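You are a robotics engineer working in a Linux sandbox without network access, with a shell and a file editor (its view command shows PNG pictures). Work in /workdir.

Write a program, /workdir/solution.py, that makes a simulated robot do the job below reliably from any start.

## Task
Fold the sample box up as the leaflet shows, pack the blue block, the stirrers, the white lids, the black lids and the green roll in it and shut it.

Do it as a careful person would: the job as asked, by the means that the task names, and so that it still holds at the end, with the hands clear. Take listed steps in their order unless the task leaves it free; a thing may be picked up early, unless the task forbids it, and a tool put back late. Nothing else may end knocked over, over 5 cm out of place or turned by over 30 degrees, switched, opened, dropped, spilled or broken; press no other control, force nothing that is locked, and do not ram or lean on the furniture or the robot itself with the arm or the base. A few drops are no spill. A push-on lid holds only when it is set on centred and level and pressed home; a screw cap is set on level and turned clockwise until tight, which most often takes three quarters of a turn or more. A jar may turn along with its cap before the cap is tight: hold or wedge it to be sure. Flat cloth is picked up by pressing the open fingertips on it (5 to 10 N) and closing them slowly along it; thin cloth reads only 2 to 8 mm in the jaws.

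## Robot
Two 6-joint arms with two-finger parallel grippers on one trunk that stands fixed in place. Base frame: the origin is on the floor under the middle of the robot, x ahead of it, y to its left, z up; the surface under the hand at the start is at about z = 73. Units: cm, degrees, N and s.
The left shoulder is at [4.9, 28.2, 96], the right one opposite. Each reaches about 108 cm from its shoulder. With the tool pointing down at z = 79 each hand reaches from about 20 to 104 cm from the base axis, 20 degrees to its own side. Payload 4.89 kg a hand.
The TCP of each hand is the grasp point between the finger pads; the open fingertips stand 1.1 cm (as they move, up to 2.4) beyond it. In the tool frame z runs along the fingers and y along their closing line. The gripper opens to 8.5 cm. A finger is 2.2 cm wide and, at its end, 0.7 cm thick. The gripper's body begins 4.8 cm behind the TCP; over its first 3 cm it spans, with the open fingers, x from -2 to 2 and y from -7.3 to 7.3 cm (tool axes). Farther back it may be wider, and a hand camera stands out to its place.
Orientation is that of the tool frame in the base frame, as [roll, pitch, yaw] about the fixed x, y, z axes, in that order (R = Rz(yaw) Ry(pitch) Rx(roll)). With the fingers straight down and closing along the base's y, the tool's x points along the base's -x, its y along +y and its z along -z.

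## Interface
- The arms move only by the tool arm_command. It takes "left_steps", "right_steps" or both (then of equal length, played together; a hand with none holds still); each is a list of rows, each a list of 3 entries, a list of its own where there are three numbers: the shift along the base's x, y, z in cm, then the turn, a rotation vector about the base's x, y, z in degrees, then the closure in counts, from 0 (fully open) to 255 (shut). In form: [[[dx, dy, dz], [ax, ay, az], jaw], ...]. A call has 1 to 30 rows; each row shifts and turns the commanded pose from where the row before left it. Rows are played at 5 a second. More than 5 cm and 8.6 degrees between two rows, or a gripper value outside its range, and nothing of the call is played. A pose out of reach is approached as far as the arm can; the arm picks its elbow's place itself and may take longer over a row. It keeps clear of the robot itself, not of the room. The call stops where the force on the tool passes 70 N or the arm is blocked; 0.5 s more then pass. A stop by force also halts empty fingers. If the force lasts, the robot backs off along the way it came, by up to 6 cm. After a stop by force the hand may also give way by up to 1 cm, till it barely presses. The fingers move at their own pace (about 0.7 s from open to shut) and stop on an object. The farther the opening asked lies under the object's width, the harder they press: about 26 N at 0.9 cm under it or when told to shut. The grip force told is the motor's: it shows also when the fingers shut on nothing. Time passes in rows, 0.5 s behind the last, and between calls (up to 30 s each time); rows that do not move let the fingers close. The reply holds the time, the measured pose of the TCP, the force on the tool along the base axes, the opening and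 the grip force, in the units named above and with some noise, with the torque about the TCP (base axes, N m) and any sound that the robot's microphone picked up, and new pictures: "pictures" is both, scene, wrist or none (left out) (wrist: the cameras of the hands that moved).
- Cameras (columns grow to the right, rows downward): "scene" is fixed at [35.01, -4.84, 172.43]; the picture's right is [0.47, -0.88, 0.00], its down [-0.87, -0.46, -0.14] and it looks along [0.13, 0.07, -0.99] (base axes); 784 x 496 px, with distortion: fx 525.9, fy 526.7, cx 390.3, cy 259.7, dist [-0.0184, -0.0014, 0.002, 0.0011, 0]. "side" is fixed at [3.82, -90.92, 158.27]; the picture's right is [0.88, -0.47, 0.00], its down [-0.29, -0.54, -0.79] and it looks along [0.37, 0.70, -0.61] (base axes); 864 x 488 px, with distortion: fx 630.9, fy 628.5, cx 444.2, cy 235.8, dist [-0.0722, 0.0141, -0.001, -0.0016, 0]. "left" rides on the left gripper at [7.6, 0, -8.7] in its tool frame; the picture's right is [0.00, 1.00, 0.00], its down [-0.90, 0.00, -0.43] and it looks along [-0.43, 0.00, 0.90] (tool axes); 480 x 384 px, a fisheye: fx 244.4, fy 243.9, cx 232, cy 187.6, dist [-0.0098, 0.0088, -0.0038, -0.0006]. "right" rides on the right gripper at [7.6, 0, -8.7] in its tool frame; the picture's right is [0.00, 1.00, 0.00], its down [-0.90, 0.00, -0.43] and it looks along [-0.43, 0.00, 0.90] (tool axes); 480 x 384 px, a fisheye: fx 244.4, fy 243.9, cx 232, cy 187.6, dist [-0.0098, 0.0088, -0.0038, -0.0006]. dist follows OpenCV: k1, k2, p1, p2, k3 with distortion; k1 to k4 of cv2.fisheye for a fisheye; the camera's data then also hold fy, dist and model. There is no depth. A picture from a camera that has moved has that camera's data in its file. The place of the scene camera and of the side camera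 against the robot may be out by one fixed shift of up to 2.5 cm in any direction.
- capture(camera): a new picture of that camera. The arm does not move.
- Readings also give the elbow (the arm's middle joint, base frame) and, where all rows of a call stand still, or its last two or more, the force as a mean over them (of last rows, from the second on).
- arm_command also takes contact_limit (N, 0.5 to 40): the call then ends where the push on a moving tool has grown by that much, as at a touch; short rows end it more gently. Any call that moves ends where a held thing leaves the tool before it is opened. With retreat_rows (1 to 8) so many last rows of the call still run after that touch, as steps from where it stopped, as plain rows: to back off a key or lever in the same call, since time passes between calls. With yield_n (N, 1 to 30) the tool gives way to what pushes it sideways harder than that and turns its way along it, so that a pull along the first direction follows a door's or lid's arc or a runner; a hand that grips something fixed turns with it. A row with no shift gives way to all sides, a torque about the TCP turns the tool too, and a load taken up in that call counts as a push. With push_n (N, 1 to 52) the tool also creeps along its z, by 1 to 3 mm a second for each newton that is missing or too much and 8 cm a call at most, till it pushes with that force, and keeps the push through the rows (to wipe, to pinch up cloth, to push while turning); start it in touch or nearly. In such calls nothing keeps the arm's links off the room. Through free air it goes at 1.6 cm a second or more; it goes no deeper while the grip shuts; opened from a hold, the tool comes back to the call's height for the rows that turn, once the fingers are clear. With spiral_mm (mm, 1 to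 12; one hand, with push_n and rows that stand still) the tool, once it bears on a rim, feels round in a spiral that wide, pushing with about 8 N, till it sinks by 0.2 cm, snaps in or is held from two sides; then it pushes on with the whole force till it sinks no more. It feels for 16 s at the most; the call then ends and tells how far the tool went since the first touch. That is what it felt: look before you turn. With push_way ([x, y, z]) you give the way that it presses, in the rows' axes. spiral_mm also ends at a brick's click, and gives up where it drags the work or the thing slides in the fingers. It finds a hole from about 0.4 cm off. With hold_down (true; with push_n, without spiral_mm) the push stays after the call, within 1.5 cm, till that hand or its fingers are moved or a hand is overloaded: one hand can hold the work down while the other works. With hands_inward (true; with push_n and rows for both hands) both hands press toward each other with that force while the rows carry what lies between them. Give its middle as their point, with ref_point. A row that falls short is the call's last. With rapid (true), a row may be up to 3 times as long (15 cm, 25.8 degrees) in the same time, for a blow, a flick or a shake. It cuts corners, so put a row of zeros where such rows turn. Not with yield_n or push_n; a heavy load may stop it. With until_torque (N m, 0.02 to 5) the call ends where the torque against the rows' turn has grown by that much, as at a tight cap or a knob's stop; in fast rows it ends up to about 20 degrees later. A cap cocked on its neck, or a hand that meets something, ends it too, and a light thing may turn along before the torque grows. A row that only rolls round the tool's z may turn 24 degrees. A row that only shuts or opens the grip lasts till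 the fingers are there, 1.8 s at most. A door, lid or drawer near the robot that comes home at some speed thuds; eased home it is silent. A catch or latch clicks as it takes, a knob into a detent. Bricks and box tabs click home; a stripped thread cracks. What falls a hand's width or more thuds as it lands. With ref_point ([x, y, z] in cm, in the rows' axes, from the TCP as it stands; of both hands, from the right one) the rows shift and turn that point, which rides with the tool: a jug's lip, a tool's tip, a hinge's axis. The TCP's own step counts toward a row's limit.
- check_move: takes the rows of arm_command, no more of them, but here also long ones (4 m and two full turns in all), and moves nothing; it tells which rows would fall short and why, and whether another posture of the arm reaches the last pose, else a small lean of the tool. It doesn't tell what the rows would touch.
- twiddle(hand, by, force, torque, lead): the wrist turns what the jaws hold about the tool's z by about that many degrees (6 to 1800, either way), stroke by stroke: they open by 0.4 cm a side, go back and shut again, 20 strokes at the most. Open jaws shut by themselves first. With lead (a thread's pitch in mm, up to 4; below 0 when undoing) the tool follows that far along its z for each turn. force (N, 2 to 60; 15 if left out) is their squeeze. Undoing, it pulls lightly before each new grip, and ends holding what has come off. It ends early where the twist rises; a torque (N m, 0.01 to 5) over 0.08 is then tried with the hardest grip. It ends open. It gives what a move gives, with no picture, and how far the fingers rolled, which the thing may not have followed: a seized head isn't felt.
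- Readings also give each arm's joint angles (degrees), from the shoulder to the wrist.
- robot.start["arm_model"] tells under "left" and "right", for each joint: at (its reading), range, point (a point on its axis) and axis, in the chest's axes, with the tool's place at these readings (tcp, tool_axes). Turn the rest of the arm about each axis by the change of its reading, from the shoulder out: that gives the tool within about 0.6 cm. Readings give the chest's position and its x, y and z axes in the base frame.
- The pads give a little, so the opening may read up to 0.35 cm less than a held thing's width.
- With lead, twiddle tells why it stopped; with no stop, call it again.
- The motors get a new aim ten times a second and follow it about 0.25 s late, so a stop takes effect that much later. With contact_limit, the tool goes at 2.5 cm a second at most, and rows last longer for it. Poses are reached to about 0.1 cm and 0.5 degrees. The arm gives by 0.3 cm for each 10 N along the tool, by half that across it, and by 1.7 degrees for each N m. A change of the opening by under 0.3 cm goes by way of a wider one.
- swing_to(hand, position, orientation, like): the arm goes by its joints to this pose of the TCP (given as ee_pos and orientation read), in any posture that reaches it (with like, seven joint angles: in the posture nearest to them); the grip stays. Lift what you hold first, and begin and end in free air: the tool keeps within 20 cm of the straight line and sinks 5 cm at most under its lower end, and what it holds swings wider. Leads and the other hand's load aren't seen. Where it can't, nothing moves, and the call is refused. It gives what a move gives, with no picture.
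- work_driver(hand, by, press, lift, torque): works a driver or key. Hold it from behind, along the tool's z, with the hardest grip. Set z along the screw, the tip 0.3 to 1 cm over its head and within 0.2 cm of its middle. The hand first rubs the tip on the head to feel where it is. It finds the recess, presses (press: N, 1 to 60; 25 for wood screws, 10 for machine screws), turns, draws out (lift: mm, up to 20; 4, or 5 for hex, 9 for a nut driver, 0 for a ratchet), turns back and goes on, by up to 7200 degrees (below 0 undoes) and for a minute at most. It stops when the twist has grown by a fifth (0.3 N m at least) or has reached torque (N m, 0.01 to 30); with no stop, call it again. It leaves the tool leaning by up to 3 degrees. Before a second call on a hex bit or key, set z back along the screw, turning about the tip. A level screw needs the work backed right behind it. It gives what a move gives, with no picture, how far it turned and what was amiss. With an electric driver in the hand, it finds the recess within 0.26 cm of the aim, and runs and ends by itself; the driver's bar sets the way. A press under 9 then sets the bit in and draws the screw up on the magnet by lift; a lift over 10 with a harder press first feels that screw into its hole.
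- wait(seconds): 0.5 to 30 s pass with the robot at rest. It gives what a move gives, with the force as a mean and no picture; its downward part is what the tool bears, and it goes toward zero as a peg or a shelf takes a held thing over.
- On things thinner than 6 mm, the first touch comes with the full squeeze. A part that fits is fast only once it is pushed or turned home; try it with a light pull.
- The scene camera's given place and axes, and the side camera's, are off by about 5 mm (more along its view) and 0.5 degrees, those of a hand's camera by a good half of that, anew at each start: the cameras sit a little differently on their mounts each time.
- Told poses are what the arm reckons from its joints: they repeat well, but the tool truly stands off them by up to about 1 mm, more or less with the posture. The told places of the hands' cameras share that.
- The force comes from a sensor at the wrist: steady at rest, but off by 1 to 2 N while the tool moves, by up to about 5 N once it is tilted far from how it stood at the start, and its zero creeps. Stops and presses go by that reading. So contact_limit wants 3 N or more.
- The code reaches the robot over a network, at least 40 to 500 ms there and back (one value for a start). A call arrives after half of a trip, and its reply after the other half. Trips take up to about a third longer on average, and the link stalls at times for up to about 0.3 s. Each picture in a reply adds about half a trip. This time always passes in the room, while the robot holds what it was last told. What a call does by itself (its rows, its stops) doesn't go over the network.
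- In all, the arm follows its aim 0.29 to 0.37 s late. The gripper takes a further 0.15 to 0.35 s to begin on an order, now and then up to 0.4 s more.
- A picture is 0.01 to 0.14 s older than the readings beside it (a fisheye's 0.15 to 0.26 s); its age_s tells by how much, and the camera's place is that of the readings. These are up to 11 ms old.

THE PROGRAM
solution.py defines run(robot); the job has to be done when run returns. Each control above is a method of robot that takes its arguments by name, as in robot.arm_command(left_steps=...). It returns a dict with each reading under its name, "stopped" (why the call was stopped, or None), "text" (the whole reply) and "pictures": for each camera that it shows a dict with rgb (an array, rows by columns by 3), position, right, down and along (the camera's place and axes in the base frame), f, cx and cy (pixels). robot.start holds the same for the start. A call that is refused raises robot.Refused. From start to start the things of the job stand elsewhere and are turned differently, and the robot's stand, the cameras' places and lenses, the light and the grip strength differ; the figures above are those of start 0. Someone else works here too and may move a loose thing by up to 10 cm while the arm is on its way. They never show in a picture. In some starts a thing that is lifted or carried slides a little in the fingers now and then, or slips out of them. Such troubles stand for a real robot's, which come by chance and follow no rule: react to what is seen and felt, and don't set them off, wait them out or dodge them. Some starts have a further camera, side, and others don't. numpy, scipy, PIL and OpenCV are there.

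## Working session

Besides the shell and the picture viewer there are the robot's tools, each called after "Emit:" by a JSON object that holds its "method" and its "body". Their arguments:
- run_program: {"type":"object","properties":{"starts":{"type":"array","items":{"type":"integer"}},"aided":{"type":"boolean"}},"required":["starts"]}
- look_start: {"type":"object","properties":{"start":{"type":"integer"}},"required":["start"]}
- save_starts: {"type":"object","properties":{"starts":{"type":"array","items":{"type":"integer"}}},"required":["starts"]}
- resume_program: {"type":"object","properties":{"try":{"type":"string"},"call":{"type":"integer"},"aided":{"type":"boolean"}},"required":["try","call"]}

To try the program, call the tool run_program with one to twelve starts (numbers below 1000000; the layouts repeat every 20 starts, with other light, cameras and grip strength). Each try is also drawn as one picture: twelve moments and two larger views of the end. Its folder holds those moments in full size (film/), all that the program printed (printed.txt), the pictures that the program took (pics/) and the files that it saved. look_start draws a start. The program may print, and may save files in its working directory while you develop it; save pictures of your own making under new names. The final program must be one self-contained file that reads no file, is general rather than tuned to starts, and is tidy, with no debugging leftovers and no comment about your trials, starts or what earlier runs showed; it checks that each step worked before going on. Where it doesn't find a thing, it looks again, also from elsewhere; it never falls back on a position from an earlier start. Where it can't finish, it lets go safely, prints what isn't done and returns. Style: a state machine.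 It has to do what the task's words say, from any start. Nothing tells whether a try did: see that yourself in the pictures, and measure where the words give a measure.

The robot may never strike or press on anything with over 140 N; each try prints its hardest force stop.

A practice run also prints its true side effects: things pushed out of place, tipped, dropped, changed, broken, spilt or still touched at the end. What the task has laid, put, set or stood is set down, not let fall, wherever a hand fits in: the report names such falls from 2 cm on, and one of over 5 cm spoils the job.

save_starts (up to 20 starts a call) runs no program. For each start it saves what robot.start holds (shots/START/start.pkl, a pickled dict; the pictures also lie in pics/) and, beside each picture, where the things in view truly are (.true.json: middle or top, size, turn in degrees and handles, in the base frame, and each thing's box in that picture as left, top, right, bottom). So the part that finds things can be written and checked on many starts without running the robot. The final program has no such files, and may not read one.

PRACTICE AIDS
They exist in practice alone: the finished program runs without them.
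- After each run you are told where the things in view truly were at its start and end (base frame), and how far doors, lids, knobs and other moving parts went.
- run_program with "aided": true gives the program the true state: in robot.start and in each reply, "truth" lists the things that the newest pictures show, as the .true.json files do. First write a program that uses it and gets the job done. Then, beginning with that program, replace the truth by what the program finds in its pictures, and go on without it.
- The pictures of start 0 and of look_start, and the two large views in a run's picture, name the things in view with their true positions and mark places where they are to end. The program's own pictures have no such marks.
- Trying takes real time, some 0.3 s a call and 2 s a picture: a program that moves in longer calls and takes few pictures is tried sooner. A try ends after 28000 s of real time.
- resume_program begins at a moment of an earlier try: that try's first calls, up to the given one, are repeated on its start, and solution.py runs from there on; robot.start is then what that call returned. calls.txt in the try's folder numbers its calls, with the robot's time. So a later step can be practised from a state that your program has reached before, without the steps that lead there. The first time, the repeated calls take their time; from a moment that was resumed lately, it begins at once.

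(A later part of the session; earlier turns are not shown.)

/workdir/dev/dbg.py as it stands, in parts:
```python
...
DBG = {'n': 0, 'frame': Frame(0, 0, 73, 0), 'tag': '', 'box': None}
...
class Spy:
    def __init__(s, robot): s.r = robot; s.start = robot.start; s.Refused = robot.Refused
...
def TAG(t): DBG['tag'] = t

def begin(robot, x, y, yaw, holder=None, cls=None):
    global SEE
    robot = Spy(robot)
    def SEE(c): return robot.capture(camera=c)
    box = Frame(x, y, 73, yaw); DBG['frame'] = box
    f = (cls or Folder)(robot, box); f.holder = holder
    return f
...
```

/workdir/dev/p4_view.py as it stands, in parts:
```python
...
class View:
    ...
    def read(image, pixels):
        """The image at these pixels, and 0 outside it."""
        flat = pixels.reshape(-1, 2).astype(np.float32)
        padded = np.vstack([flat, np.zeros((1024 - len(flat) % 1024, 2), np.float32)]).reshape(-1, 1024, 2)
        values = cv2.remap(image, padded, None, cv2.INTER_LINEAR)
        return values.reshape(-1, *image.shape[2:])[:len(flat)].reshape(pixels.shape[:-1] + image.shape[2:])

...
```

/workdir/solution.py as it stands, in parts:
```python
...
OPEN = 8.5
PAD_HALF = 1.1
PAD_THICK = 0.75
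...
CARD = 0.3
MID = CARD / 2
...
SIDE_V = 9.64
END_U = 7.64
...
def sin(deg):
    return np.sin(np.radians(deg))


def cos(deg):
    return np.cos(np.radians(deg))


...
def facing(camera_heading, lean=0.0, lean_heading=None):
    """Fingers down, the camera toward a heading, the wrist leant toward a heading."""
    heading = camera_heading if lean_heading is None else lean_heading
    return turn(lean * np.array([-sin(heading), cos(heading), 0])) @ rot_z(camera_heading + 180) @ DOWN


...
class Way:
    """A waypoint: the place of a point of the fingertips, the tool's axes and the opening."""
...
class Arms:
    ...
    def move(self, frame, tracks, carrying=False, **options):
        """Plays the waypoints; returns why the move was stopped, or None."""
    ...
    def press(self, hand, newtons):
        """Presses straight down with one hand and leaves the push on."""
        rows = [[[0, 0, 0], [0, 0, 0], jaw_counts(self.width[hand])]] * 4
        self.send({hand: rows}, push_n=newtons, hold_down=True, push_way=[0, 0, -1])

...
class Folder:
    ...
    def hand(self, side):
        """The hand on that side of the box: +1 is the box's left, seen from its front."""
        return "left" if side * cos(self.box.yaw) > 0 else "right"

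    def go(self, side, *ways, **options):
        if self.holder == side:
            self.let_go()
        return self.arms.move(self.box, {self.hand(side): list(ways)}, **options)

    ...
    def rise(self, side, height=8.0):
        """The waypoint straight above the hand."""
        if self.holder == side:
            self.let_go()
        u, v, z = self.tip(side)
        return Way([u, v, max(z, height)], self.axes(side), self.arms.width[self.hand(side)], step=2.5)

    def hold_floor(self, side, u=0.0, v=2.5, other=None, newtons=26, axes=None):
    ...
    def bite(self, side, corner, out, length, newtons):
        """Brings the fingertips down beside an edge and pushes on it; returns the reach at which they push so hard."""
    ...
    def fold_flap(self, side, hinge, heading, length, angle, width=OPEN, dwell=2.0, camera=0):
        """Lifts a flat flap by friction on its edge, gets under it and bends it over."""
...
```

```bash
cd /workdir && for d in 004 005 016; do echo $d; grep -B6 -A3 "BW=" runs/${d}_start4/log.txt | cut -c1-230 | head -40; done; for d in 017 018 019; do echo $d; cut -c1-200 runs/${d}_start4/log.txt | head -70; done
```

```text
004
[1] above t=4.2 | L 0.05,5.43,3.10 F0.4,0.4,0.4 w8.5 | R -0.08,-16.45,2.63 F-0.1,0.3,0.2 w8.5
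[2] press L t=6.5 | L 0.09,5.40,1.63 F-3.1,0.9,16.7 w8.6 | R -0.05,-15.69,1.25 F0.2,0.1,0.7 w8.5
[3] v -15.3 t=8.1 | L 0.09,5.40,1.63 F-2.8,0.9,16.6 w8.6 | R -0.07,-15.40,1.25 F0.3,-3.6,0.4 w8.5
[4] v -15.1 t=9.7 | L 0.10,5.43,1.63 F-2.4,2.1,16.6 w8.6 | R -0.05,-15.36,1.26 F-0.4,-8.6,0.8 w8.5
[5] a 5 t=11.3 | L 0.09,5.44,1.63 F-0.1,4.2,17.1 w8.6 | R -0.04,-15.35,1.52 F-0.6,-8.7,-1.1 w8.5
[6] a 10 t=12.8 | L 0.09,5.44,1.63 F-0.2,4.2,17.1 w8.6 | R -0.05,-15.27,1.85 F-0.4,-6.9,-1.8 w8.5
[7]   SEE  right box[42.5, 1.2, 73.1] yaw1.0 tilt0 RS=7 LS=0 RBE=0 RFE=-0 BW=0 FW=0 LBE=0 LFE=0 WT=-0
[8] a 20 t=14.7 | L 0.09,5.45,1.63 F-0.3,4.8,16.9 w8.6 | R -0.03,-15.13,2.48 F-0.0,-10.6,-2.0 w8.5
[9] a 30 t=16.5 | L 0.09,5.48,1.65 F0.2,5.2,17.0 w8.6 | R -0.04,-14.86,3.19 F-1.5,-10.7,0.0 w8.5
[10]   SEE  right box[42.5, 1.2, 73.1] yaw1.0 tilt0 RS=24 LS=0 RBE=0 RFE=-0 BW=0 FW=0 LBE=0 LFE=0 WT=-0
[11] a 45 t=18.6 | L 0.09,5.49,1.65 F0.4,5.8,17.1 w8.6 | R -0.06,-14.20,4.15 F-0.3,-15.1,7.0 w8.6
[12] a 60 t=20.6 | L 0.09,5.50,1.65 F0.3,6.3,16.8 w8.6 | R -0.00,-13.24,5.06 F-4.4,-12.7,11.4 w8.6
[13]   SEE  right box[42.5, 1.2, 73.1] yaw1.0 tilt0 RS=55 LS=0 RBE=0 RFE=-0 BW=0 FW=0 LBE=0 LFE=0 WT=-0
[14] v -10.9 t=22.7 | L 0.07,5.50,1.64 F-0.9,4.2,16.4 w8.6 | R 0.02,-10.91,5.77 F-9.8,-6.8,51.2 w8.6 ERR[ 0.02 -0.01  1.85]
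[15]   SEE  right box[42.5, 1.2, 73.1] yaw1.0 tilt0 RS=86 LS=0 RBE=0 RFE=-0 BW=0 FW=0 LBE=0 LFE=0 WT=-0
[16] back t=24.2 | L 0.11,5.50,1.64 F-1.2,3.9,17.2 w8.6 | R -0.05,-15.96,3.92 F-0.3,0.1,0.3 w8.5
[17]   SEE  right box[42.5, 1.2, 73.1] yaw1.0 tilt0 RS=39 LS=0 RFE=-0 RBE=0 BW=0 FW=0 LBE=0 LFE=0 WT=-0
[18] v -9 t=27.1 | L 0.12,5.50,1.64 F-1.1,3.9,17.4 w8.6 | R -0.07,-9.12,3.84 F0.4,-5.3,-0.2 w8.5
[19]   SEE  right box[42.5, 1.2, 73.1] yaw1.0 tilt0 RS=122 LS=0 RFE=-0 RBE=0 BW=0 FW=0 LBE=0 LFE=0 WT=-0
[20] back t=28.8 | L 0.12,5.50,1.64 F-0.9,4.2,17.4 w8.6 | R -0.06,-16.02,3.93 F0.1,0.1,0.5 w8.5
[21]   SEE  right box[42.5, 1.2, 73.1] yaw1.0 tilt0 RS=63 LS=0 BW=0 FW=0 RFE=-0 RBE=0 LBE=0 LFE=0 WT=-0
[22] v -7.5 t=32.0 | L 0.12,5.51,1.64 F-1.0,4.4,17.5 w8.6 | R -0.03,-7.74,3.95 F-0.2,-7.3,2.6 w8.5
[23]   SEE  right box[42.6, 1.3, 73.1] yaw1.0 tilt0 RS=138 LS=0 RBE=-8 RFE=-8 BW=0 FW=0 LBE=0 LFE=0 WT=-0
[24] back t=34.0 | L 0.12,5.51,1.64 F-1.0,4.0,17.6 w8.6 | R -0.04,-16.01,3.93 F-0.4,0.7,-0.4 w8.5
[25]   SEE  right box[42.6, 1.3, 73.1] yaw1.0 tilt0 RS=72 LS=0 BW=0 FW=0 RFE=-0 RBE=-0 LBE=0 LFE=0 WT=-0
[27]   SEE  right box[42.6, 1.2, 73.1] yaw1.0 tilt0 RS=72 LS=0 BW=0 FW=0 RFE=-0 RBE=-0 LBE=0 LFE=0 WT=-0
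005
[1] to 138 t=37.1 | L 0.05,5.41,1.61 F-0.7,3.8,17.4 w8.6 | R 0.03,-8.23,3.84 F-1.9,-4.2,2.3 w8.5
[2]   SEE  right box[42.6, 1.2, 73.1] yaw1.0 tilt0 RS=135 LS=0 RBE=-2 RFE=-2 BW=0 FW=0 LBE=0 LFE=0 WT=-0
[3] back t=39.6 | L 0.05,5.41,1.61 F-0.4,3.7,17.6 w8.6 | R -0.04,-13.98,4.87 F0.0,0.7,0.4 w8.5
[4]   SEE  right box[42.6, 1.2, 73.1] yaw1.0 tilt0 RS=75 LS=0 RBE=-1 RFE=-1 BW=0 FW=0 LBE=0 LFE=0 WT=-0
[5] to 138 t=42.7 | L 0.05,5.41,1.61 F-0.5,4.1,17.3 w8.6 | R 0.04,-8.21,3.82 F-1.2,-4.7,2.4 w8.5
[6]   SEE  right box[42.6, 1.2, 73.1] yaw1.0 tilt0 RS=136 LS=0 RBE=-2 RFE=-2 BW=0 FW=0 LBE=0 LFE=0 WT=-0
[7] waited t=53.5 | L 0.05,5.40,1.61 F-0.5,4.0,17.1 w8.6 | R 0.05,-8.20,3.82 F-1.1,-4.5,2.4 w8.5
[8] back t=55.8 | L 0.05,5.40,1.61 F-0.7,3.9,17.2 w8.6 | R -0.01,-13.97,4.86 F0.2,0.2,-0.4 w8.5
[9]   SEE  right box[42.6, 1.2, 73.1] yaw1.0 tilt0 RS=80 LS=0 RBE=-1 RFE=-1 BW=0 FW=0 LBE=0 LFE=0 WT=-0
[10] to 168 t=58.9 | L 0.04,5.42,1.61 F-0.8,5.0,16.9 w8.6 | R 0.04,-7.48,2.82 F-2.9,-11.7,15.5 w8.6
[11]   SEE  right box[42.6, 1.3, 73.1] yaw1.0 tilt0 RS=157 LS=0 RBE=-62 RFE=-62 BW=0 FW=0 LBE=0 LFE=0 WT=-0
[12] back t=61.4 | L 0.06,5.42,1.61 F-0.9,4.2,17.0 w8.6 | R 0.01,-13.94,4.84 F-0.9,0.2,0.2 w8.5
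[13]   SEE  right box[42.6, 1.3, 73.1] yaw1.0 tilt0 RS=86 LS=0 RBE=-34 RFE=-34 BW=0 FW=0 LBE=0 LFE=0 WT=-0
[14] to 178 t=64.5 | L 0.04,5.41,1.61 F-0.8,5.0,16.3 w8.6 | R 0.06,-7.32,2.44 F-5.0,-13.5,26.4 w8.6 ERR[ 0.06 -0.17  0.9 ]
[15]   SEE  right box[42.6, 1.3, 73.1] yaw1.0 tilt0 RS=162 LS=0 RBE=-79 RFE=-79 BW=0 FW=0 LBE=0 LFE=0 WT=-0
[16] back t=67.0 | L 0.06,5.41,1.61 F-0.8,4.7,16.8 w8.6 | R 0.03,-13.93,4.85 F-0.9,0.1,-0.5 w8.5
[17]   SEE  right box[42.6, 1.3, 73.1] yaw1.0 tilt0 RS=91 LS=0 RBE=-39 RFE=-39 BW=0 FW=0 LBE=0 LFE=0 WT=-0
[18] inside t=68.8 | L 0.06,5.41,1.61 F-1.3,3.8,17.4 w8.6 | R 0.05,-5.87,4.92 F-0.3,0.2,0.6 w8.5
[19] rev 50 t=71.3 | L 0.08,5.00,1.67 F-0.0,-9.3,16.8 w8.6 | R 0.27,-10.06,4.97 F0.6,17.3,18.7 w8.6 ERR[0.27 0.67 0.85]
[20]   SEE  right box[42.7, 0.6, 73.3] yaw1.0 tilt1 RS=72 LS=1 RBE=-34 RFE=-31 FW=0 BW=0 LBE=0 LFE=0 WT=-0
[21] back t=73.8 | L 0.09,5.08,1.63 F0.0,-6.2,15.2 w8.6 | R 0.04,-5.91,4.83 F-0.8,0.3,-0.2 w8.5
[22]   SEE  right box[42.7, 0.6, 73.1] yaw1.0 tilt0 RS=81 LS=1 FW=0 BW=0 RFE=-31 RBE=-33 LBE=0 LFE=0 WT=-0
[23] rev 10 t=76.5 | L 0.09,5.07,1.62 F-0.1,-6.8,14.8 w8.6 | R 0.04,-12.00,2.12 F-0.8,0.6,2.1 w8.5
[24]   SEE  right box[42.7, 0.3, 73.1] yaw1.0 tilt0 RS=16 LS=1 RFE=-1 RBE=-1 LBE=0 BW=0 FW=0 LFE=0 WT=-0
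[25] back t=79.0 | L 0.09,5.10,1.62 F0.2,-5.4,14.7 w8.6 | R 0.06,-5.93,4.88 F0.2,0.6,0.2 w8.5
[26]   SEE  right box[42.7, 0.3, 73.1] yaw1.0 tilt0 LS=1 RS=47 LBE=0 BW=0 FW=0 LFE=0 RBE=-5 RFE=-4 WT=-0
[27] up t=80.8 | L 0.09,5.12,1.61 F-0.3,-5.0,15.3 w8.6 | R -0.03,-11.91,9.07 F-0.5,0.5,0.0 w8.5
[28] drag t=82.7 | L -2.71,5.22,1.58 F6.0,0.6,11.7 w8.7 | R -0.01,-11.88,9.08 F-0.5,0.7,0.1 w8.5
[29]   SEE  right box[40.8, 0.4, 73.1] yaw2.0 tilt0 LS=1 RS=50 RBE=-5 FW=0 LFE=0 LBE=0 BW=0 WT=-0 RFE=-5
[30] turn t=84.4 | L -2.89,5.11,1.56 F3.0,-3.8,12.3 w8.7 | R -0.01,-11.89,9.08 F-0.9,0.5,0.1 w8.5
[31]   SEE  right box[40.7, 0.6, 73.1] yaw3.0 tilt0 LS=1 RS=51 FW=0 RBE=-6 LFE=0 BW=0 LBE=0 WT=-0 RFE=-5
[32] look t=85.6 | L -2.88,5.28,3.44 F2.4,1.0,-0.2 w8.5 | R 0.14,-12.41,9.62 F1.2,0.6,-1.1 w1.9 stopped in row 3 (left hand): the held thing left the tool; the commanded pose is now the measured one
[33]   SEE  left box[40.6, 0.6, 73.2] yaw3.0 tilt0 LS=1 RS=52 FW=0 LFE=0 RBE=-6 BW=0 LBE=0 WT=-0 RFE=-6
[34]  t=86.9 | L -3.07,5.26,3.17 F0.5,0.6,0.4 w8.5 | R -0.11,-13.89,12.08 F-0.1,0.4,-0.6 w0.0
[35]   SEE  left box[40.6, 0.6, 73.2] yaw3.0 tilt0 LS=1 RS=52 FW=0 LFE=0 BW=0 LBE=0 WT=-0 RBE=-6 RFE=-6
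[36]  t=89.6 | L -3.07,5.26,3.17 F0.0,0.7,0.2 w8.5 | R -0.10,-13.88,12.06 F-0.4,-0.4,-1.0 w8.5
[37]   SEE  left box[40.6, 0.6, 73.2] yaw3.0 tilt0 LS=1 RS=52 FW=0 LFE=0 BW=0 LBE=0 WT=-0 RBE=-6 RFE=-6
016
[6]  t=77.4 | l 50N | R -10.11,-14.72,6.04 F-1,0,-0 w1.43 
[7]  t=84.4 | L 2.76,9.55,0.81 F0,1,1 w0.68 | R -16.64,-12.43,5.81 F-1,-0,-1 w1.43 
[8] clamp t=86.7 | L 2.85,9.42,0.48 F-5,-1,28 w0.31 
[9] up t=89.1 | l 30N | R -13.60,-9.02,4.83 F-3,-5,-1 w1.40 
[10]  SEE side box[42.8, 1.0, 73.3] yaw0.0 tilt1 RS=68 LS=90 RFE=88 LFE=93 FW=58 WT=2
[11]  t=91.8 | l 6N | R -11.42,-4.12,9.57 F-7,-8,2 w5.15 stops so far: 1, the hardest at 75 N stopped in row 9 (right hand): the force on the tool passed its limit at 75 N (the readings are from after the stop); th
[12]  SEE side box[41.9, 2.7, 75.8] yaw-8.0 tilt15 RS=68 LS=95 RFE=96 LFE=94 FW=91 WT=19 IW=6 BW=2
[13] over t=94.6 | l -3N | R -8.22,-3.27,8.68 F-32,-53,27 w5.33 stops so far: 1, the hardest at 75 N
[14]  SEE side box[42.5, 4.0, 76.8] yaw-9.0 tilt23 RS=76 LS=95 RFE=120 LFE=94 FW=91 WT=63 IW=12 BW=2
[15]  t=95.7 | R -8.33,-3.57,8.89 F-8,-11,1 w6.81 stops so far: 2, the hardest at 80 N stopped in row 2 (right hand): the force on the tool passed its limit at 80 N (the readings are from after the stop); th
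[16]  SEE side box[42.9, 4.0, 76.3] yaw-8.0 tilt19 RS=74 LS=95 RFE=103 LFE=94 FW=91 WT=45 IW=3 BW=2
[17] down t=97.9 | R -7.05,-3.34,5.73 F-5,-6,1 w5.07 stops so far: 3, the hardest at 80 N stopped in row 8 (right hand): the force on the tool passed its limit at 77 N (the readings are from after the stop); th
[18]  SEE side box[43.3, 5.1, 75.4] yaw-10.0 tilt14 RS=78 LS=95 RFE=107 LFE=94 FW=87 WT=64 IW=11 BW=2
[19] pinch t=99.1 | R -7.11,-3.27,5.34 F-4,-3,1 w5.04 stops so far: 3, the hardest at 80 N stopped in row 3 (left hand): the held thing left the tool; the commanded pose is now the measured one
[20]  t=106.3 | R -7.52,-2.83,2.59 F-15,-34,14 w5.07 stops so far: 3, the hardest at 80 N
[21]  SEE side box[43.3, 6.7, 73.8] yaw-13.0 tilt4 RS=78 LS=95 RFE=109 LFE=94 FW=87 WT=65 IW=12 BW=2
[22] off t=109.5 | R -7.39,-2.22,8.19 F-7,-7,0 w4.55 stops so far: 3, the hardest at 80 N
[23]  SEE side box[43.2, 5.6, 76.2] yaw-11.0 tilt17 RS=75 LS=95 RFE=98 LFE=94 FW=85 WT=54 IW=6 BW=2
017
[1]  t=67.3 | L -1.14,1.48,0.62 F0,0,0 w8.53 | R -13.04,-11.61,7.88 F-1,0,-0 w1.43 
[2] press t=68.8 | L -1.08,1.49,0.36 F-9,5,47 w8.61 
[3] edge t=71.6 | l 50N | R -13.21,-10.61,0.01 F-1,-23,7 w1.43 
[4] lift t=74.8 | l 50N | R -10.36,-10.48,3.68 F-4,-20,-3 w1.48 
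[5]  SEE side box[42.8, 1.4, 73.1] yaw0.0 tilt0 RS=68 LS=71 RFE=88 LFE=93 FW=57
[6]  t=76.5 | l 50N | R -10.18,-14.72,5.98 F-0,1,-0 w1.43 
[7]  t=81.9 | L 2.81,9.52,0.78 F1,1,2 w0.29 | R -19.41,1.48,7.93 F-1,0,0 w0.00 
[8] clamp t=83.5 | L 2.81,9.52,0.75 F-5,4,28 w0.29 
[9] up t=88.9 | l 29N | R -12.42,1.49,8.72 F-1,1,-1 w4.99 
[10]  SEE side box[43.0, 1.1, 73.1] yaw1.0 tilt0 LS=90 RFE=88 LFE=93 FW=78 WT=6 IW=5
[11] over t=90.7 | l 28N | R -8.66,1.49,8.53 F-4,-0,0 w5.04 
[12]  SEE side box[43.0, 1.1, 73.1] yaw1.0 tilt0 LS=90 RFE=96 LFE=102 FW=91 WT=14 IW=12
[13]  t=92.0 | l 29N | R -7.01,1.52,7.41 F-1,-1,4 w5.12 
[14]  SEE side box[43.0, 1.1, 73.1] yaw1.0 tilt0 RS=69 LS=90 RFE=104 LFE=104 FW=91 WT=34 IW=14
[15]  t=93.3 | l 29N | R -6.31,1.54,5.74 F1,1,7 w5.25 
[16]  SEE side box[43.0, 1.1, 73.1] yaw1.0 tilt0 RS=74 LS=90 RFE=116 LFE=96 FW=91 WT=58 IW=13
[17] down t=95.4 | l 30N | R -6.58,1.60,2.80 F-2,-1,17 w3.33 
[18]  SEE side box[43.0, 1.1, 73.1] yaw1.0 tilt0 RS=84 LS=90 RFE=114 LFE=93 FW=88 WT=78 IW=8
[19] pinch t=102.5 | l 29N | R -7.10,1.63,2.47 F-1,-0,15 w3.33 
[20]  SEE side box[43.0, 1.0, 73.1] yaw1.0 tilt0 RS=88 LS=90 RFE=108 LFE=93 FW=82 WT=90 IW=6
[21] off t=105.7 | l 29N | R -7.27,1.47,8.20 F-1,0,-1 w5.15 
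[22]  SEE side box[43.0, 1.0, 73.1] yaw1.0 tilt0 RS=72 LS=90 RFE=88 LFE=93 FW=50 WT=51
018
[1]  t=4.0 | L -0.02,2.47,0.70 F0,0,1 w8.53 | R -0.05,-16.19,8.06 F0,0,-0 w8.53 
[2] press t=5.6 | L 0.01,2.44,0.38 F-5,-0,26 w8.55 
[3] edge t=8.2 | l 26N | R -0.07,-15.34,0.00 F-0,-14,1 w8.53 
[4] lift t=10.5 | l 26N | R -0.08,-12.82,4.19 F-1,-9,8 w8.55 
[5]  SEE right box[42.5, 1.3, 73.1] yaw1.0 tilt0 RS=63
[6] over t=16.2 | l 25N | R -0.09,-7.31,1.54 F-1,-4,12 w8.55 
[7]  SEE right box[42.6, 1.3, 73.1] yaw1.0 tilt0 RS=158 RFE=-69 RBE=-69
[8] back t=18.3 | l 26N | R -0.15,-13.55,8.04 F-1,0,1 w8.53 
[9]  SEE right box[42.6, 1.3, 73.1] yaw1.0 tilt0 RS=81 RFE=-32 RBE=-32
[10]  t=21.4 | L -0.13,16.11,7.94 F0,-0,0 w8.53 | R -0.08,-2.48,0.82 F-0,0,-0 w8.53 
[11] press t=23.0 | R -0.04,-2.49,0.39 F-6,-2,25 w8.55 
[12] edge t=25.6 | L -0.02,15.46,-0.04 F0,20,4 w8.53 | r 26N 
[13] lift t=28.0 | L -0.03,12.78,4.26 F1,8,7 w8.55 | r 26N 
[14]  SEE left box[42.6, 1.2, 73.1] yaw1.0 tilt0 RS=81 LS=66 RFE=-32 RBE=-32
[15] over t=33.7 | L -0.09,7.50,1.40 F-3,12,12 w8.55 | r 26N 
[16]  SEE left box[42.6, 1.2, 73.1] yaw1.0 tilt0 RS=81 LS=160 RFE=-32 LFE=-74 RBE=-32 LBE=-74
[17] back t=35.8 | L -0.08,13.49,7.97 F0,-0,-0 w8.53 | r 25N 
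[18]  SEE left box[42.6, 1.2, 73.1] yaw1.0 tilt0 RS=81 LS=83 RFE=-32 LFE=-35 RBE=-32 LBE=-35
[19] sweep t=42.7 | L -4.44,8.76,2.48 F1,0,-0 w2.24 | r 25N 
[20]  t=44.3 | L -4.48,8.76,2.49 F0,1,-0 w2.21 | r 25N 
[21]  SEE left box[42.6, 1.2, 73.1] yaw1.0 tilt0 RS=81 LS=90 RFE=-32 LFE=154 RBE=-32 LBE=-35
[22] off t=47.4 | L -8.18,8.53,7.98 F0,-0,-0 w4.97 | r 26N 
[23]  SEE left box[42.6, 1.2, 73.1] yaw1.0 tilt0 RS=81 LS=81 RFE=-32 LFE=85 RBE=-32
[24]  t=52.1 | L 0.82,2.39,0.72 F0,0,0 w8.53 | R -9.15,-16.01,7.73 F-0,1,-0 w4.99 
[25] press t=53.6 | L 0.85,2.40,0.37 F-4,3,26 w8.55 
[26] sweep t=59.7 | l 25N | R -4.34,-8.80,2.57 F-0,0,-0 w2.13 
[27]  SEE right box[42.6, 1.2, 73.1] yaw1.0 tilt0 RS=86 LS=81 RFE=152 LFE=85 RBE=-32 LBE=-35
[28] off t=62.8 | l 26N | R -8.07,-8.60,8.08 F-1,0,-0 w4.99 
[29]  SEE right box[42.6, 1.2, 73.1] yaw1.0 tilt0 RS=80 LS=81 RFE=85 LFE=85 LBE=-35
[30]  t=67.5 | L -1.08,1.41,0.69 F1,0,0 w8.53 | R -13.06,-11.60,8.05 F-1,0,0 w1.48 
[31] press t=69.2 | L -1.08,1.40,0.34 F-9,2,47 w8.61 
[32] edge t=72.0 | l 50N | R -13.23,-10.54,0.06 F-1,-22,5 w1.51 
[33] lift t=75.2 | l 50N | R -10.42,-10.41,3.85 F-3,-20,-4 w1.51 
[34]  SEE side box[42.7, 1.4, 73.1] yaw0.0 tilt0 RS=81 LS=81 RFE=85 LFE=85 LBE=-35 FW=58
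[35]  t=77.0 | l 50N | R -10.20,-14.69,6.13 F-1,0,-1 w1.48 
[36]  t=81.5 | L 3.30,-0.13,0.58 F0,0,0 w8.53 | R -19.57,0.01,8.08 F-0,-0,0 w0.00 
[37] press t=83.1 | L 3.31,-0.13,0.45 F-8,6,30 w8.55 
[38] up t=88.1 | l 29N | R -14.84,0.02,8.93 F-2,1,-0 w8.48 
[39]  SEE side box[42.8, 1.3, 73.1] yaw0.0 tilt0 RS=81 LS=81 RFE=86 LFE=86 RBE=-32 FW=75 WT=6 IW=5
[40] over t=89.8 | l 29N | R -10.55,-0.03,8.60 F-2,-0,1 w8.53 
[41]  SEE side box[42.8, 1.3, 73.1] yaw0.0 tilt0 RS=80 LS=81 RFE=102 LFE=104 RBE=-32 FW=92 WT=12 IW=11
[42]  t=91.5 | l 29N | R -8.24,0.04,5.76 F-0,-1,6 w8.61 
[43]  SEE side box[42.8, 1.3, 73.1] yaw0.0 tilt0 RS=81 LS=81 RFE=104 LFE=105 RBE=-32 FW=92 WT=56 IW=14
[44] down t=93.0 | l 28N | R -8.36,0.03,3.94 F0,1,5 w8.63 
[45]  SEE side box[42.8, 1.3, 73.1] yaw0.0 tilt0 RS=91 LS=91 RFE=97 LFE=96 RBE=-32 FW=90 WT=94 IW=12
[46]  t=94.9 | l 28N | R -6.17,0.08,3.02 F-1,1,3 w3.87 
[47]  SEE side box[42.8, 1.3, 73.1] yaw0.0 tilt0 RS=90 LS=90 RFE=90 LFE=90 RBE=-32 FW=88 WT=96 IW=29
[48]  t=96.9 | l 28N | R -6.61,0.04,2.33 F5,1,3 w2.65 
[49]  SEE side box[42.9, 1.3, 73.1] yaw0.0 tilt0 RS=90 LS=90 RFE=90 LFE=90 RBE=-32 FW=88 WT=97 IW=50
[50] pinch t=99.4 | l 29N | R -6.79,0.03,2.12 F11,1,3 w1.85 
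[51]  SEE side box[42.8, 1.3, 73.1] yaw0.0 tilt0 RS=90 LS=90 RFE=90 LFE=90 RBE=-32 FW=89 WT=90 IW=72
[52] off t=101.7 | l 28N | R -7.47,-0.01,8.07 F-1,-0,-0 w3.69 
[53]  SEE side box[42.8, 1.3, 73.1] yaw0.0 tilt0 RS=82 LS=83 RFE=85 LFE=85 RBE=-32 FW=50 WT=54 IW=36
019
[1] up t=89.9 | l 29N | R -8.06,-0.08,5.11 F1,-1,8 w8.61 
[2]  t=92.1 | l 28N | R -6.45,-0.06,2.98 F-0,2,4 w3.87 right hand out of reach, approached as far as the arm can: row 7 (row 7: the arm would meet the other arm; short by 0.4 
[3]  SEE side box[42.8, 1.3, 73.1] yaw0.0 tilt0 RS=91 LS=91 RFE=90 LFE=90 RBE=-32 FW=88 WT=97 IW=30
[4] pinch t=95.4 | l 29N | R -6.81,0.05,1.89 F6,-1,20 w2.03 
[5]  SEE side box[42.8, 1.3, 73.1] yaw0.0 tilt0 RS=91 LS=91 RFE=90 LFE=90 RBE=-32 FW=89 WT=96 IW=63
[6]  t=97.0 | l 29N | R -6.81,0.05,1.89 F3,-4,33 w2.00 
[7]  SEE side box[42.8, 1.3, 73.1] yaw0.0 tilt0 RS=91 LS=91 RFE=90 LFE=90 RBE=-32 FW=89 WT=96 IW=63
[8] off t=101.7 | l 29N | R -7.24,-0.06,7.72 F-1,0,-0 w3.69 
[9]  SEE side box[42.9, 1.3, 73.1] yaw0.0 tilt0 RS=82 LS=83 RFE=85 LFE=85 RBE=-32 FW=49 WT=56 IW=34
```

```bash
cd /workdir && cat runs/021_start4/calls.txt | sed -n '60,100p' | cut -c1-150; cat > dev/e9.py <<'E'
SKIP=False
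def run(robot):
    f=begin(robot,42.9,1.3,0.0,-1)
    side=1
    out, radius, width = np.array([0, side, 0.0]), 4.3, 0.6
    def edge(reach, z, step=1.0, rest=0, a=0):
        lean = -max(a - 30, 0) * 0.6
        axes = facing(90 * side, lean, 0)
        pad = -PAD_HALF * out + (width + PAD_THICK) / 2 * axes[:, 1] * np.sign(axes[0, 1])
        point = [END_U + radius * cos(a), side * reach, z + radius * sin(a)]
        return Way(point, axes, width, step, pad, rest)
    f.hold_floor(-side, u=0.0, v=3.0, newtons=50, other=edge(SIDE_V + 0.9, 8, 4.0), axes=facing(-90*side,12))
    tight = f.bite(side, edge, out, SIDE_V, 26)
    SEE('left')
    for grp in ([9,18,27],[36,45,54],[63,72]):
        f.go(side, *[edge(tight, 0, 0.7, a=a) for a in grp]); SEE('side')
    f.go(side, edge(SIDE_V + 1.0, 0, 1.0, a=72), edge(SIDE_V + 6.0, 0, 3.0, a=72))
    SEE('side')
    axes = facing(90 * side, 15)
    def corner(u, z, step=1.8, rest=0):
        return Way([u, 5 * side, z], axes, 0, step, [-PAD_THICK, 0, 0], rest)
    def behind(a):
        return corner(END_U + 23.1 * cos(a) + MID, max(1.5, 23.1 * sin(a) - 2.2))
    f.go(side, f.rise(side, 15), corner(31.3, 15, 4.0), corner(31.3, 2.5, 3.0))
    SEE('side')
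    f.go(side, *[behind(a) for a in range(12, 53, 8)]); SEE('side')
    f.go(side, *[behind(a) for a in (60,68,76,84,92)]); SEE('side')
    f.go(side, *[behind(a) for a in (80,68,56,44,32)], corner(29,20,3.0)); SEE('side')
    # straddle
    def straddle(s, other):
        ax=facing(90*s,10)
        def w(a): return Way([END_U+8.3*cos(a)-4.6, 2*s, CARD+0.3+8.3*sin(a)], ax, OPEN, 1.5)
        f.arms.move(f.box,{f.hand(s):[f.rise(s,20), Way([9.5,2*s,14],ax,OPEN), w(42), w(28), w(14), w(0)], f.hand(-s):[f.rise(-s,18), other]})
        TAG('press'); f.arms.press(f.hand(s), 45); f.holder=s
    for s in (1,-1):
        straddle(s, Way([20.8,-s*15,14],facing(-90*s),0))
        SEE('side'); b=DBG['box']
        f.box.__init__(b['centre'][0],b['centre'][1],73,b['yaw']+90)
        f.fold_flap(-s,(20.8,-s*9.2),-90*s,3.9,176,width=0,dwell=1)
    f.go(1, f.rise(1), Way([32.5,4.5,8],facing(179),0))
    f.fold_flap(1,(26.67,4.5),0,3.95,145,width=0,dwell=1,camera=179)
    f.go(1, f.rise(1,18))
    f.go(-1, Way([11.3,-2,2],f.axes(-1),OPEN,1.0), Way([9,-2,8],f.axes(-1),OPEN,1.5), Way([2,-8,14],f.axes(-1),OPEN))
    SEE('side')
E
cat dev/p[0-9]_*.py dev/old_fold.py dev/dbg.py dev/e9.py > solution.py; python3 -m py_compile solution.py
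```

```text
60 135.6 s arm_command
61 135.7 s capture
62 135.8 s capture
63 137.8 s arm_command
64 137.9 s capture
65 142.6 s arm_command
66 144.1 s arm_command
67 146.7 s arm_command
68 147.9 s arm_command
69 150.2 s arm_command
70 150.3 s capture
71 155.5 s arm_command
72 155.6 s capture
73 157.6 s arm_command
74 157.7 s capture
75 160.7 s arm_command
76 162.3 s arm_command
77 164.9 s arm_command
78 167.2 s arm_command
79 167.3 s capture
80 172.6 s arm_command
81 172.6 s capture
82 174.7 s arm_command
83 174.7 s capture
84 179.3 s arm_command
85 180.9 s arm_command
86 183.5 s arm_command
87 184.7 s arm_command
88 187.1 s arm_command
89 187.1 s capture
90 192.3 s arm_command
91 192.4 s capture
92 194.4 s arm_command
93 194.5 s capture
94 194.7 s capture
```

Emit:
{"method": "resume_program", "body": {"try": "021_start4", "call": 62, "aided": true}}

```text
start 4: the program crashed; ended at 148 s after 6 calls; force stops 0; side effects: sample box is still touched; sample box back is still touched; sample box roll is still touched; sample box left side is still touched; picture: runs/024_start4/film.png
truly, at the start (base frame, cm): sample box middle [42.5, 1.1, 73.1], turned -89.0 degrees; blue block middle [62.1, 22.0, 73.8], turned 149.0 degrees; sample box inside top [42.7, 1.1, 73.3], turned -89.0 degrees; stirrers middle [27.8, -20.6, 73.8], turned 146.0 degrees; white lids middle [26.8, 22.0, 73.8], turned -41.0 degrees; black lids middle [47.7, -26.2, 73.8], turned 142.0 degrees; green roll middle [42.0, 21.1, 73.8], turned -106.0 degrees; sample box right lid wing middle [62.5, -9.6, 73.1], turned to 0.0 degrees (shut 90.0, open 0.0); sample box right back ear middle [52.6, -10.7, 73.1], turned to 0.0 degrees (shut 90.0, open 0.0); leaflet middle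 [68.6, -51.5, 86.3], turned -90.0 degrees; folded blue t-shirt middle [43.1, 45.8, 75.9], turned -89.0 degrees; leaflet middle [83.7, -2.2, 86.3], turned -90.0 degrees; folded red t-shirt middle [43.8, 46.1, 73.9], turned -91.0 degrees; sample box right side middle [42.7, -10.9, 73.1], turned to 0.0 degrees (shut 90.0, open 0.0); brass thumb nut middle [42.7, -45.7, 79.9], turned -90.0 degrees; sample box lid middle [62.0, 1.4, 73.1], turned to 0.0 degrees (shut 90.0, open 0.0)
truly, at the end (base frame, cm): sample box middle [43.1, 1.0, 73.1], turned -92.0 degrees; blue block middle [62.1, 22.0, 73.8], turned 149.0 degrees; sample box inside top [43.3, 1.0, 73.3], turned -92.0 degrees; stirrers middle [27.8, -20.6, 73.8], turned 146.0 degrees; white lids middle [26.8, 22.0, 73.8], turned -41.0 degrees; black lids middle [47.7, -26.2, 73.8], turned 142.0 degrees; green roll middle [42.0, 21.1, 73.8], turned -106.0 degrees; sample box left back ear middle [50.9, 7.7, 75.5], turned to 85.1 degrees (shut 90.0, open 0.0); sample box right side middle [42.7, -8.6, 75.5], turned to 89.8 degrees (shut 90.0, open 0.0); sample box inner wall middle [36.2, 1.3, 75.5], turned to 85.3 degrees (shut 90.0, open 0.0); sample box right front ear middle [35.5, -5.4, 75.5], turned to 90.5 degrees (shut 90.0, open 0.0); sample box front wall middle [35.5, 1.3, 75.5], turned to 90.7 degrees (shut 90.0, open 0.0); sample box wall top middle [35.8, 1.3, 77.8], turned to 93.9 degrees (shut 90.0, open 0.0); sample box right back ear middle [50.4, -6.3, 75.5], turned to 83.4 degrees (shut 90.0, open 0.0); sample box left lid wing middle [63.3, 11.2, 73.3], turned to 0.0 degrees (shut 90.0, open 0.0); sample box back wall middle [53.1, 0.6, 73.2], turned to 0.9 degrees (shut 90.0, open 0.0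)
truly, parts that move: sample box right lid wing turns from 90 (shut) to 0 (open) degrees: 0 at the start, 0 to 0 on the way, 0 at the end; sample box right back ear turns from 90 (shut) to 0 (open) degrees: 0 at the start, -31.7 to 154.8 on the way, 83.4 at the end; sample box right side turns from 90 (shut) to 0 (open) degrees: 0 at the start, 0 to 89.8 on the way, 89.8 at the end; sample box lid turns from 90 (shut) to 0 (open) degrees: 0 at the start, 0 to 0 on the way, 0 at the end; sample box wall top turns from 90 (shut) to 0 (open) degrees: 75.3 at the start, 75.3 to 93.9 on the way, 93.9 at the end; sample box back wall turns from 90 (shut) to 0 (open) degrees: 0.2 at the start, -0.1 to 0.9 on the way, 0.9 at the end; sample box inner wall turns from 90 (shut) to 0 (open) degrees: 103.6 at the start, 85.3 to 103.6 on the way, 85.3 at the end; sample box front wall turns from 90 (shut) to 0 (open) degrees: 89.6 at the start, 89.3 to 90.7 on the way, 90.7 at the end
Traceback (most recent call last):
  File "solution.py", line 877, in run
    tight = f.bite(side, edge, out, SIDE_V, 26)
  File "solution.py", line 659, in bite
    raise Failed("the fingers found no edge to lift")
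<run_path>.Failed: the fingers found no edge to lift
```

```bash
cd /workdir && ./L | cut -c1-250 | tail -12
```

```text
  File "solution.py", line 877, in run
    tight = f.bite(side, edge, out, SIDE_V, 26)
  File "solution.py", line 659, in bite
    raise Failed("the fingers found no edge to lift")
<run_path>.Failed: the fingers found no edge to lift
[1]  t=140.5 | L 11.24,11.57,8.02 F0,0,0 w0.57 | R -0.22,-3.03,0.74 F-2,-0,5 w8.53 
[2] press t=142.0 | R -0.19,-3.02,0.53 F-6,-4,46 w8.55 
[3] edge t=144.8 | L 11.44,10.44,0.02 F5,19,2 w0.57 | r 50N 
[4]  t=146.0 | L 11.50,10.31,0.01 F5,20,2 w0.52 | r 49N 
[5]  t=147.2 | L 11.49,10.09,-0.02 F6,21,2 w0.57 | r 50N 
[6]  t=148.3 | L 11.50,10.03,0.02 F6,22,1 w0.60 | r 49N 
```

View /workdir/runs/024_start4/film.png

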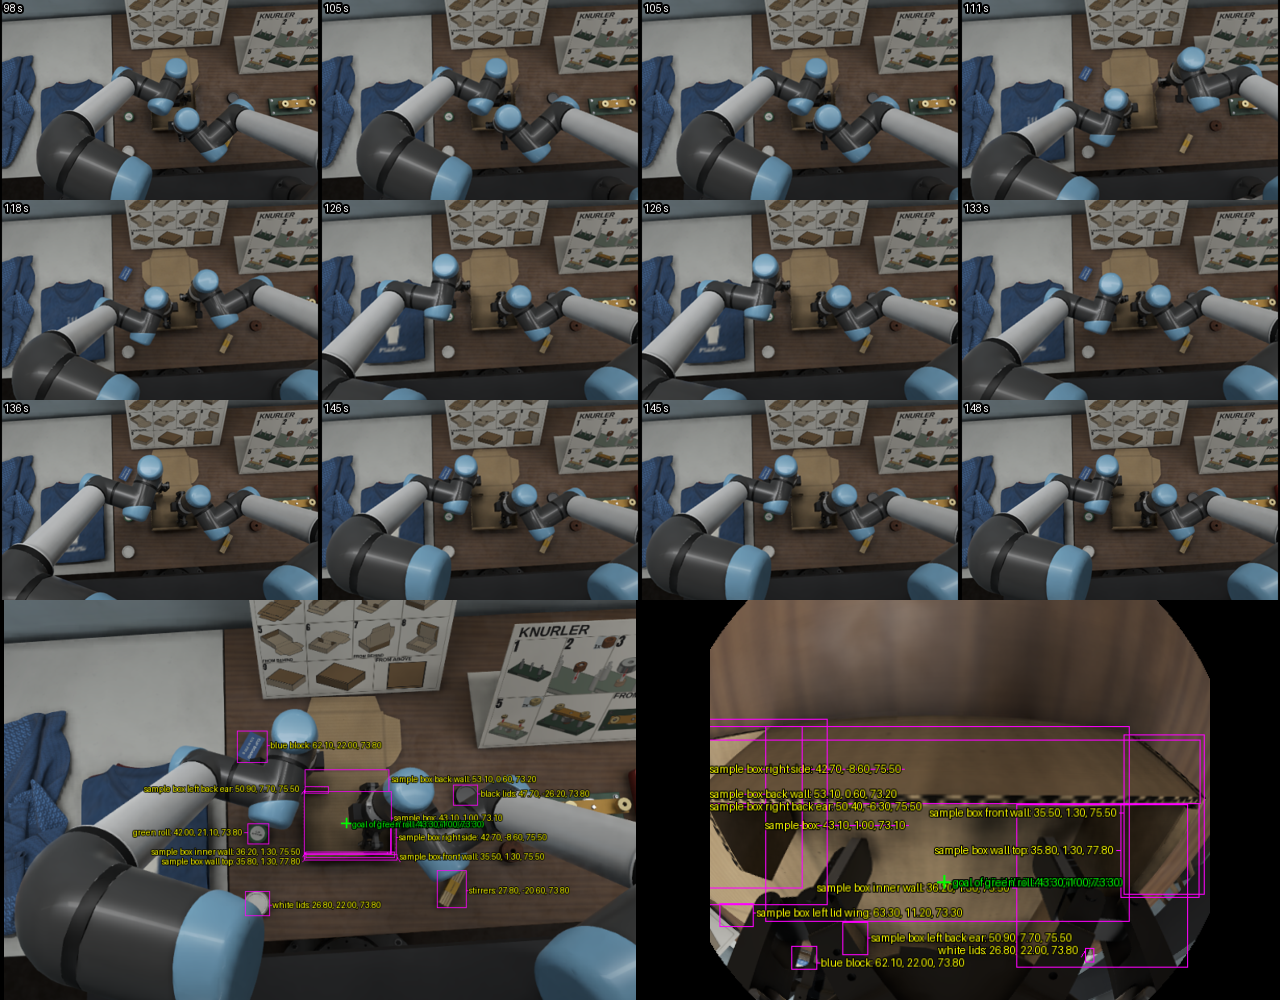

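```bash
cd /workdir && python3 - <<'E'
s=open('dev/e9.py').read()
s=s.replace("f.hold_floor(-side, u=0.0, v=3.0, newtons=50, other=edge(SIDE_V + 0.9, 8, 4.0), axes=facing(-90*side,12))","f.hold_floor(-side, u=3.0, v=2.0, newtons=50, other=edge(SIDE_V + 0.9, 8, 4.0), axes=facing(-90*side,12))")
s=s.replace("SIDE_V, 26)","SIDE_V, 23)")
s=s.replace("    f.go(side, f.rise(side, 15), corner(31.3, 15, 4.0), corner(31.3, 2.5, 3.0))","    f.go(side, f.rise(side, 15))\n    f.hold_floor(-side,u=-0.5,v=4.5,other=corner(31.3, 15, 4.0),axes=facing(-90*side,15))\n    f.go(side, corner(31.3, 2.5, 3.0))")
open('dev/e9.py','w').write(s)
E
cat dev/p[0-9]_*.py dev/old_fold.py dev/dbg.py dev/e9.py > solution.py; python3 -m py_compile solution.py
```

```text
(no output)
```

Emit:
{"method": "resume_program", "body": {"try": "021_start4", "call": 62, "aided": true}}

```text
start 4: the program crashed; ended at 226 s after 49 calls; force stops 0; side effects: sample box is still touched; sample box lid is still touched; sample box flap is still touched; picture: runs/025_start4/film.png
truly, at the start (base frame, cm): sample box middle [42.5, 1.1, 73.1], turned -89.0 degrees; blue block middle [62.1, 22.0, 73.8], turned 149.0 degrees; sample box inside top [42.7, 1.1, 73.3], turned -89.0 degrees; stirrers middle [27.8, -20.6, 73.8], turned 146.0 degrees; white lids middle [26.8, 22.0, 73.8], turned -41.0 degrees; black lids middle [47.7, -26.2, 73.8], turned 142.0 degrees; green roll middle [42.0, 21.1, 73.8], turned -106.0 degrees; sample box right lid wing middle [62.5, -9.6, 73.1], turned to 0.0 degrees (shut 90.0, open 0.0); sample box right back ear middle [52.6, -10.7, 73.1], turned to 0.0 degrees (shut 90.0, open 0.0); leaflet middle [68.6, -51.5, 86.3], turned -90.0 degrees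; folded blue t-shirt middle [43.1, 45.8, 75.9], turned -89.0 degrees; leaflet middle [83.7, -2.2, 86.3], turned -90.0 degrees; folded red t-shirt middle [43.8, 46.1, 73.9], turned -91.0 degrees; sample box right side middle [42.7, -10.9, 73.1], turned to 0.0 degrees (shut 90.0, open 0.0); brass thumb nut middle [42.7, -45.7, 79.9], turned -90.0 degrees; sample box lid middle [62.0, 1.4, 73.1], turned to 0.0 degrees (shut 90.0, open 0.0)
truly, at the end (base frame, cm): sample box middle [43.2, 1.2, 73.1], turned -91.0 degrees; blue block middle [62.1, 22.0, 73.8], turned 149.0 degrees; sample box inside top [43.4, 1.2, 73.3], turned -91.0 degrees; stirrers middle [27.8, -20.6, 73.8], turned 146.0 degrees; white lids middle [26.8, 22.0, 73.8], turned -41.0 degrees; black lids middle [47.7, -26.2, 73.8], turned 142.0 degrees; green roll middle [42.0, 21.1, 73.8], turned -106.0 degrees; sample box back wall middle [53.2, 1.0, 73.1], turned to 0.1 degrees (shut 90.0, open 0.0); sample box lid flap middle [71.8, 0.7, 73.1], turned to -0.1 degrees (shut 90.0, open 0.0); sample box right back ear middle [50.7, -6.0, 75.5], turned to 83.1 degrees (shut 90.0, open 0.0); sample box lid middle [62.7, 0.9, 73.1], turned to -0.1 degrees (shut 90.0, open 0.0); sample box left back ear middle [50.9, 8.1, 75.5], turned to 84.6 degrees (shut 90.0, open 0.0); sample box right lid wing middle [62.9, -8.3, 74.9], turned to 92.0 degrees (shut 90.0, open 0.0); sample box left lid wing middle [63.2, 9.9, 74.9], turned to 93.7 degrees (shut 90.0, open 0.0); sample box right side middle [43.0, -8.5, 75.5], turned to 89.7 degrees (shut 90.0, open 0.0); leaflet middle [84.9, -2.3, 86.3], turned -91.0 degrees
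truly, parts that move: sample box right lid wing turns from 90 (shut) to 0 (open) degrees: 0 at the start, 0 to 171.7 on the way, 92 at the end; sample box right back ear turns from 90 (shut) to 0 (open) degrees: 0 at the start, 0 to 89.3 on the way, 83.1 at the end; sample box right side turns from 90 (shut) to 0 (open) degrees: 0 at the start, 0 to 89.8 on the way, 89.7 at the end; sample box lid turns from 90 (shut) to 0 (open) degrees: 0 at the start, -1.6 to 0 on the way, -0.1 at the end; sample box inner wall turns from 90 (shut) to 0 (open) degrees: 88.1 at the start, 85.1 to 88.1 on the way, 85.1 at the end; sample box left back ear turns from 90 (shut) to 0 (open) degrees: 85.1 at the start, 84.6 to 96.2 on the way, 84.6 at the end; sample box front wall turns from 90 (shut) to 0 (open) degrees: 89.3 at the start, 89.3 to 90.5 on the way, 90.2 at the end; sample box wall top turns from 90 (shut) to 0 (open) degrees: 91.1 at the start, 91 to 94.1 on the way, 94.1 at the end
Traceback (most recent call last):
  File "solution.py", line 907, in run
    f.fold_flap(1,(26.67,4.5),0,3.95,145,width=0,dwell=1,camera=179)
    ~~~~~~~~~~~^^^^^^^^^^^^^^^^^^^^^^^^^^^^^^^^^^^^^^^^^^^^^^^^^^^^^
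  File "solution.py", line 668, in fold_flap
    tight = self.bite(side, corner, out, length, 16)
  File "solution.py", line 659, in bite
    raise Failed("the fingers found no edge to lift")
<run_path>.Failed: the fingers found no edge to lift
```

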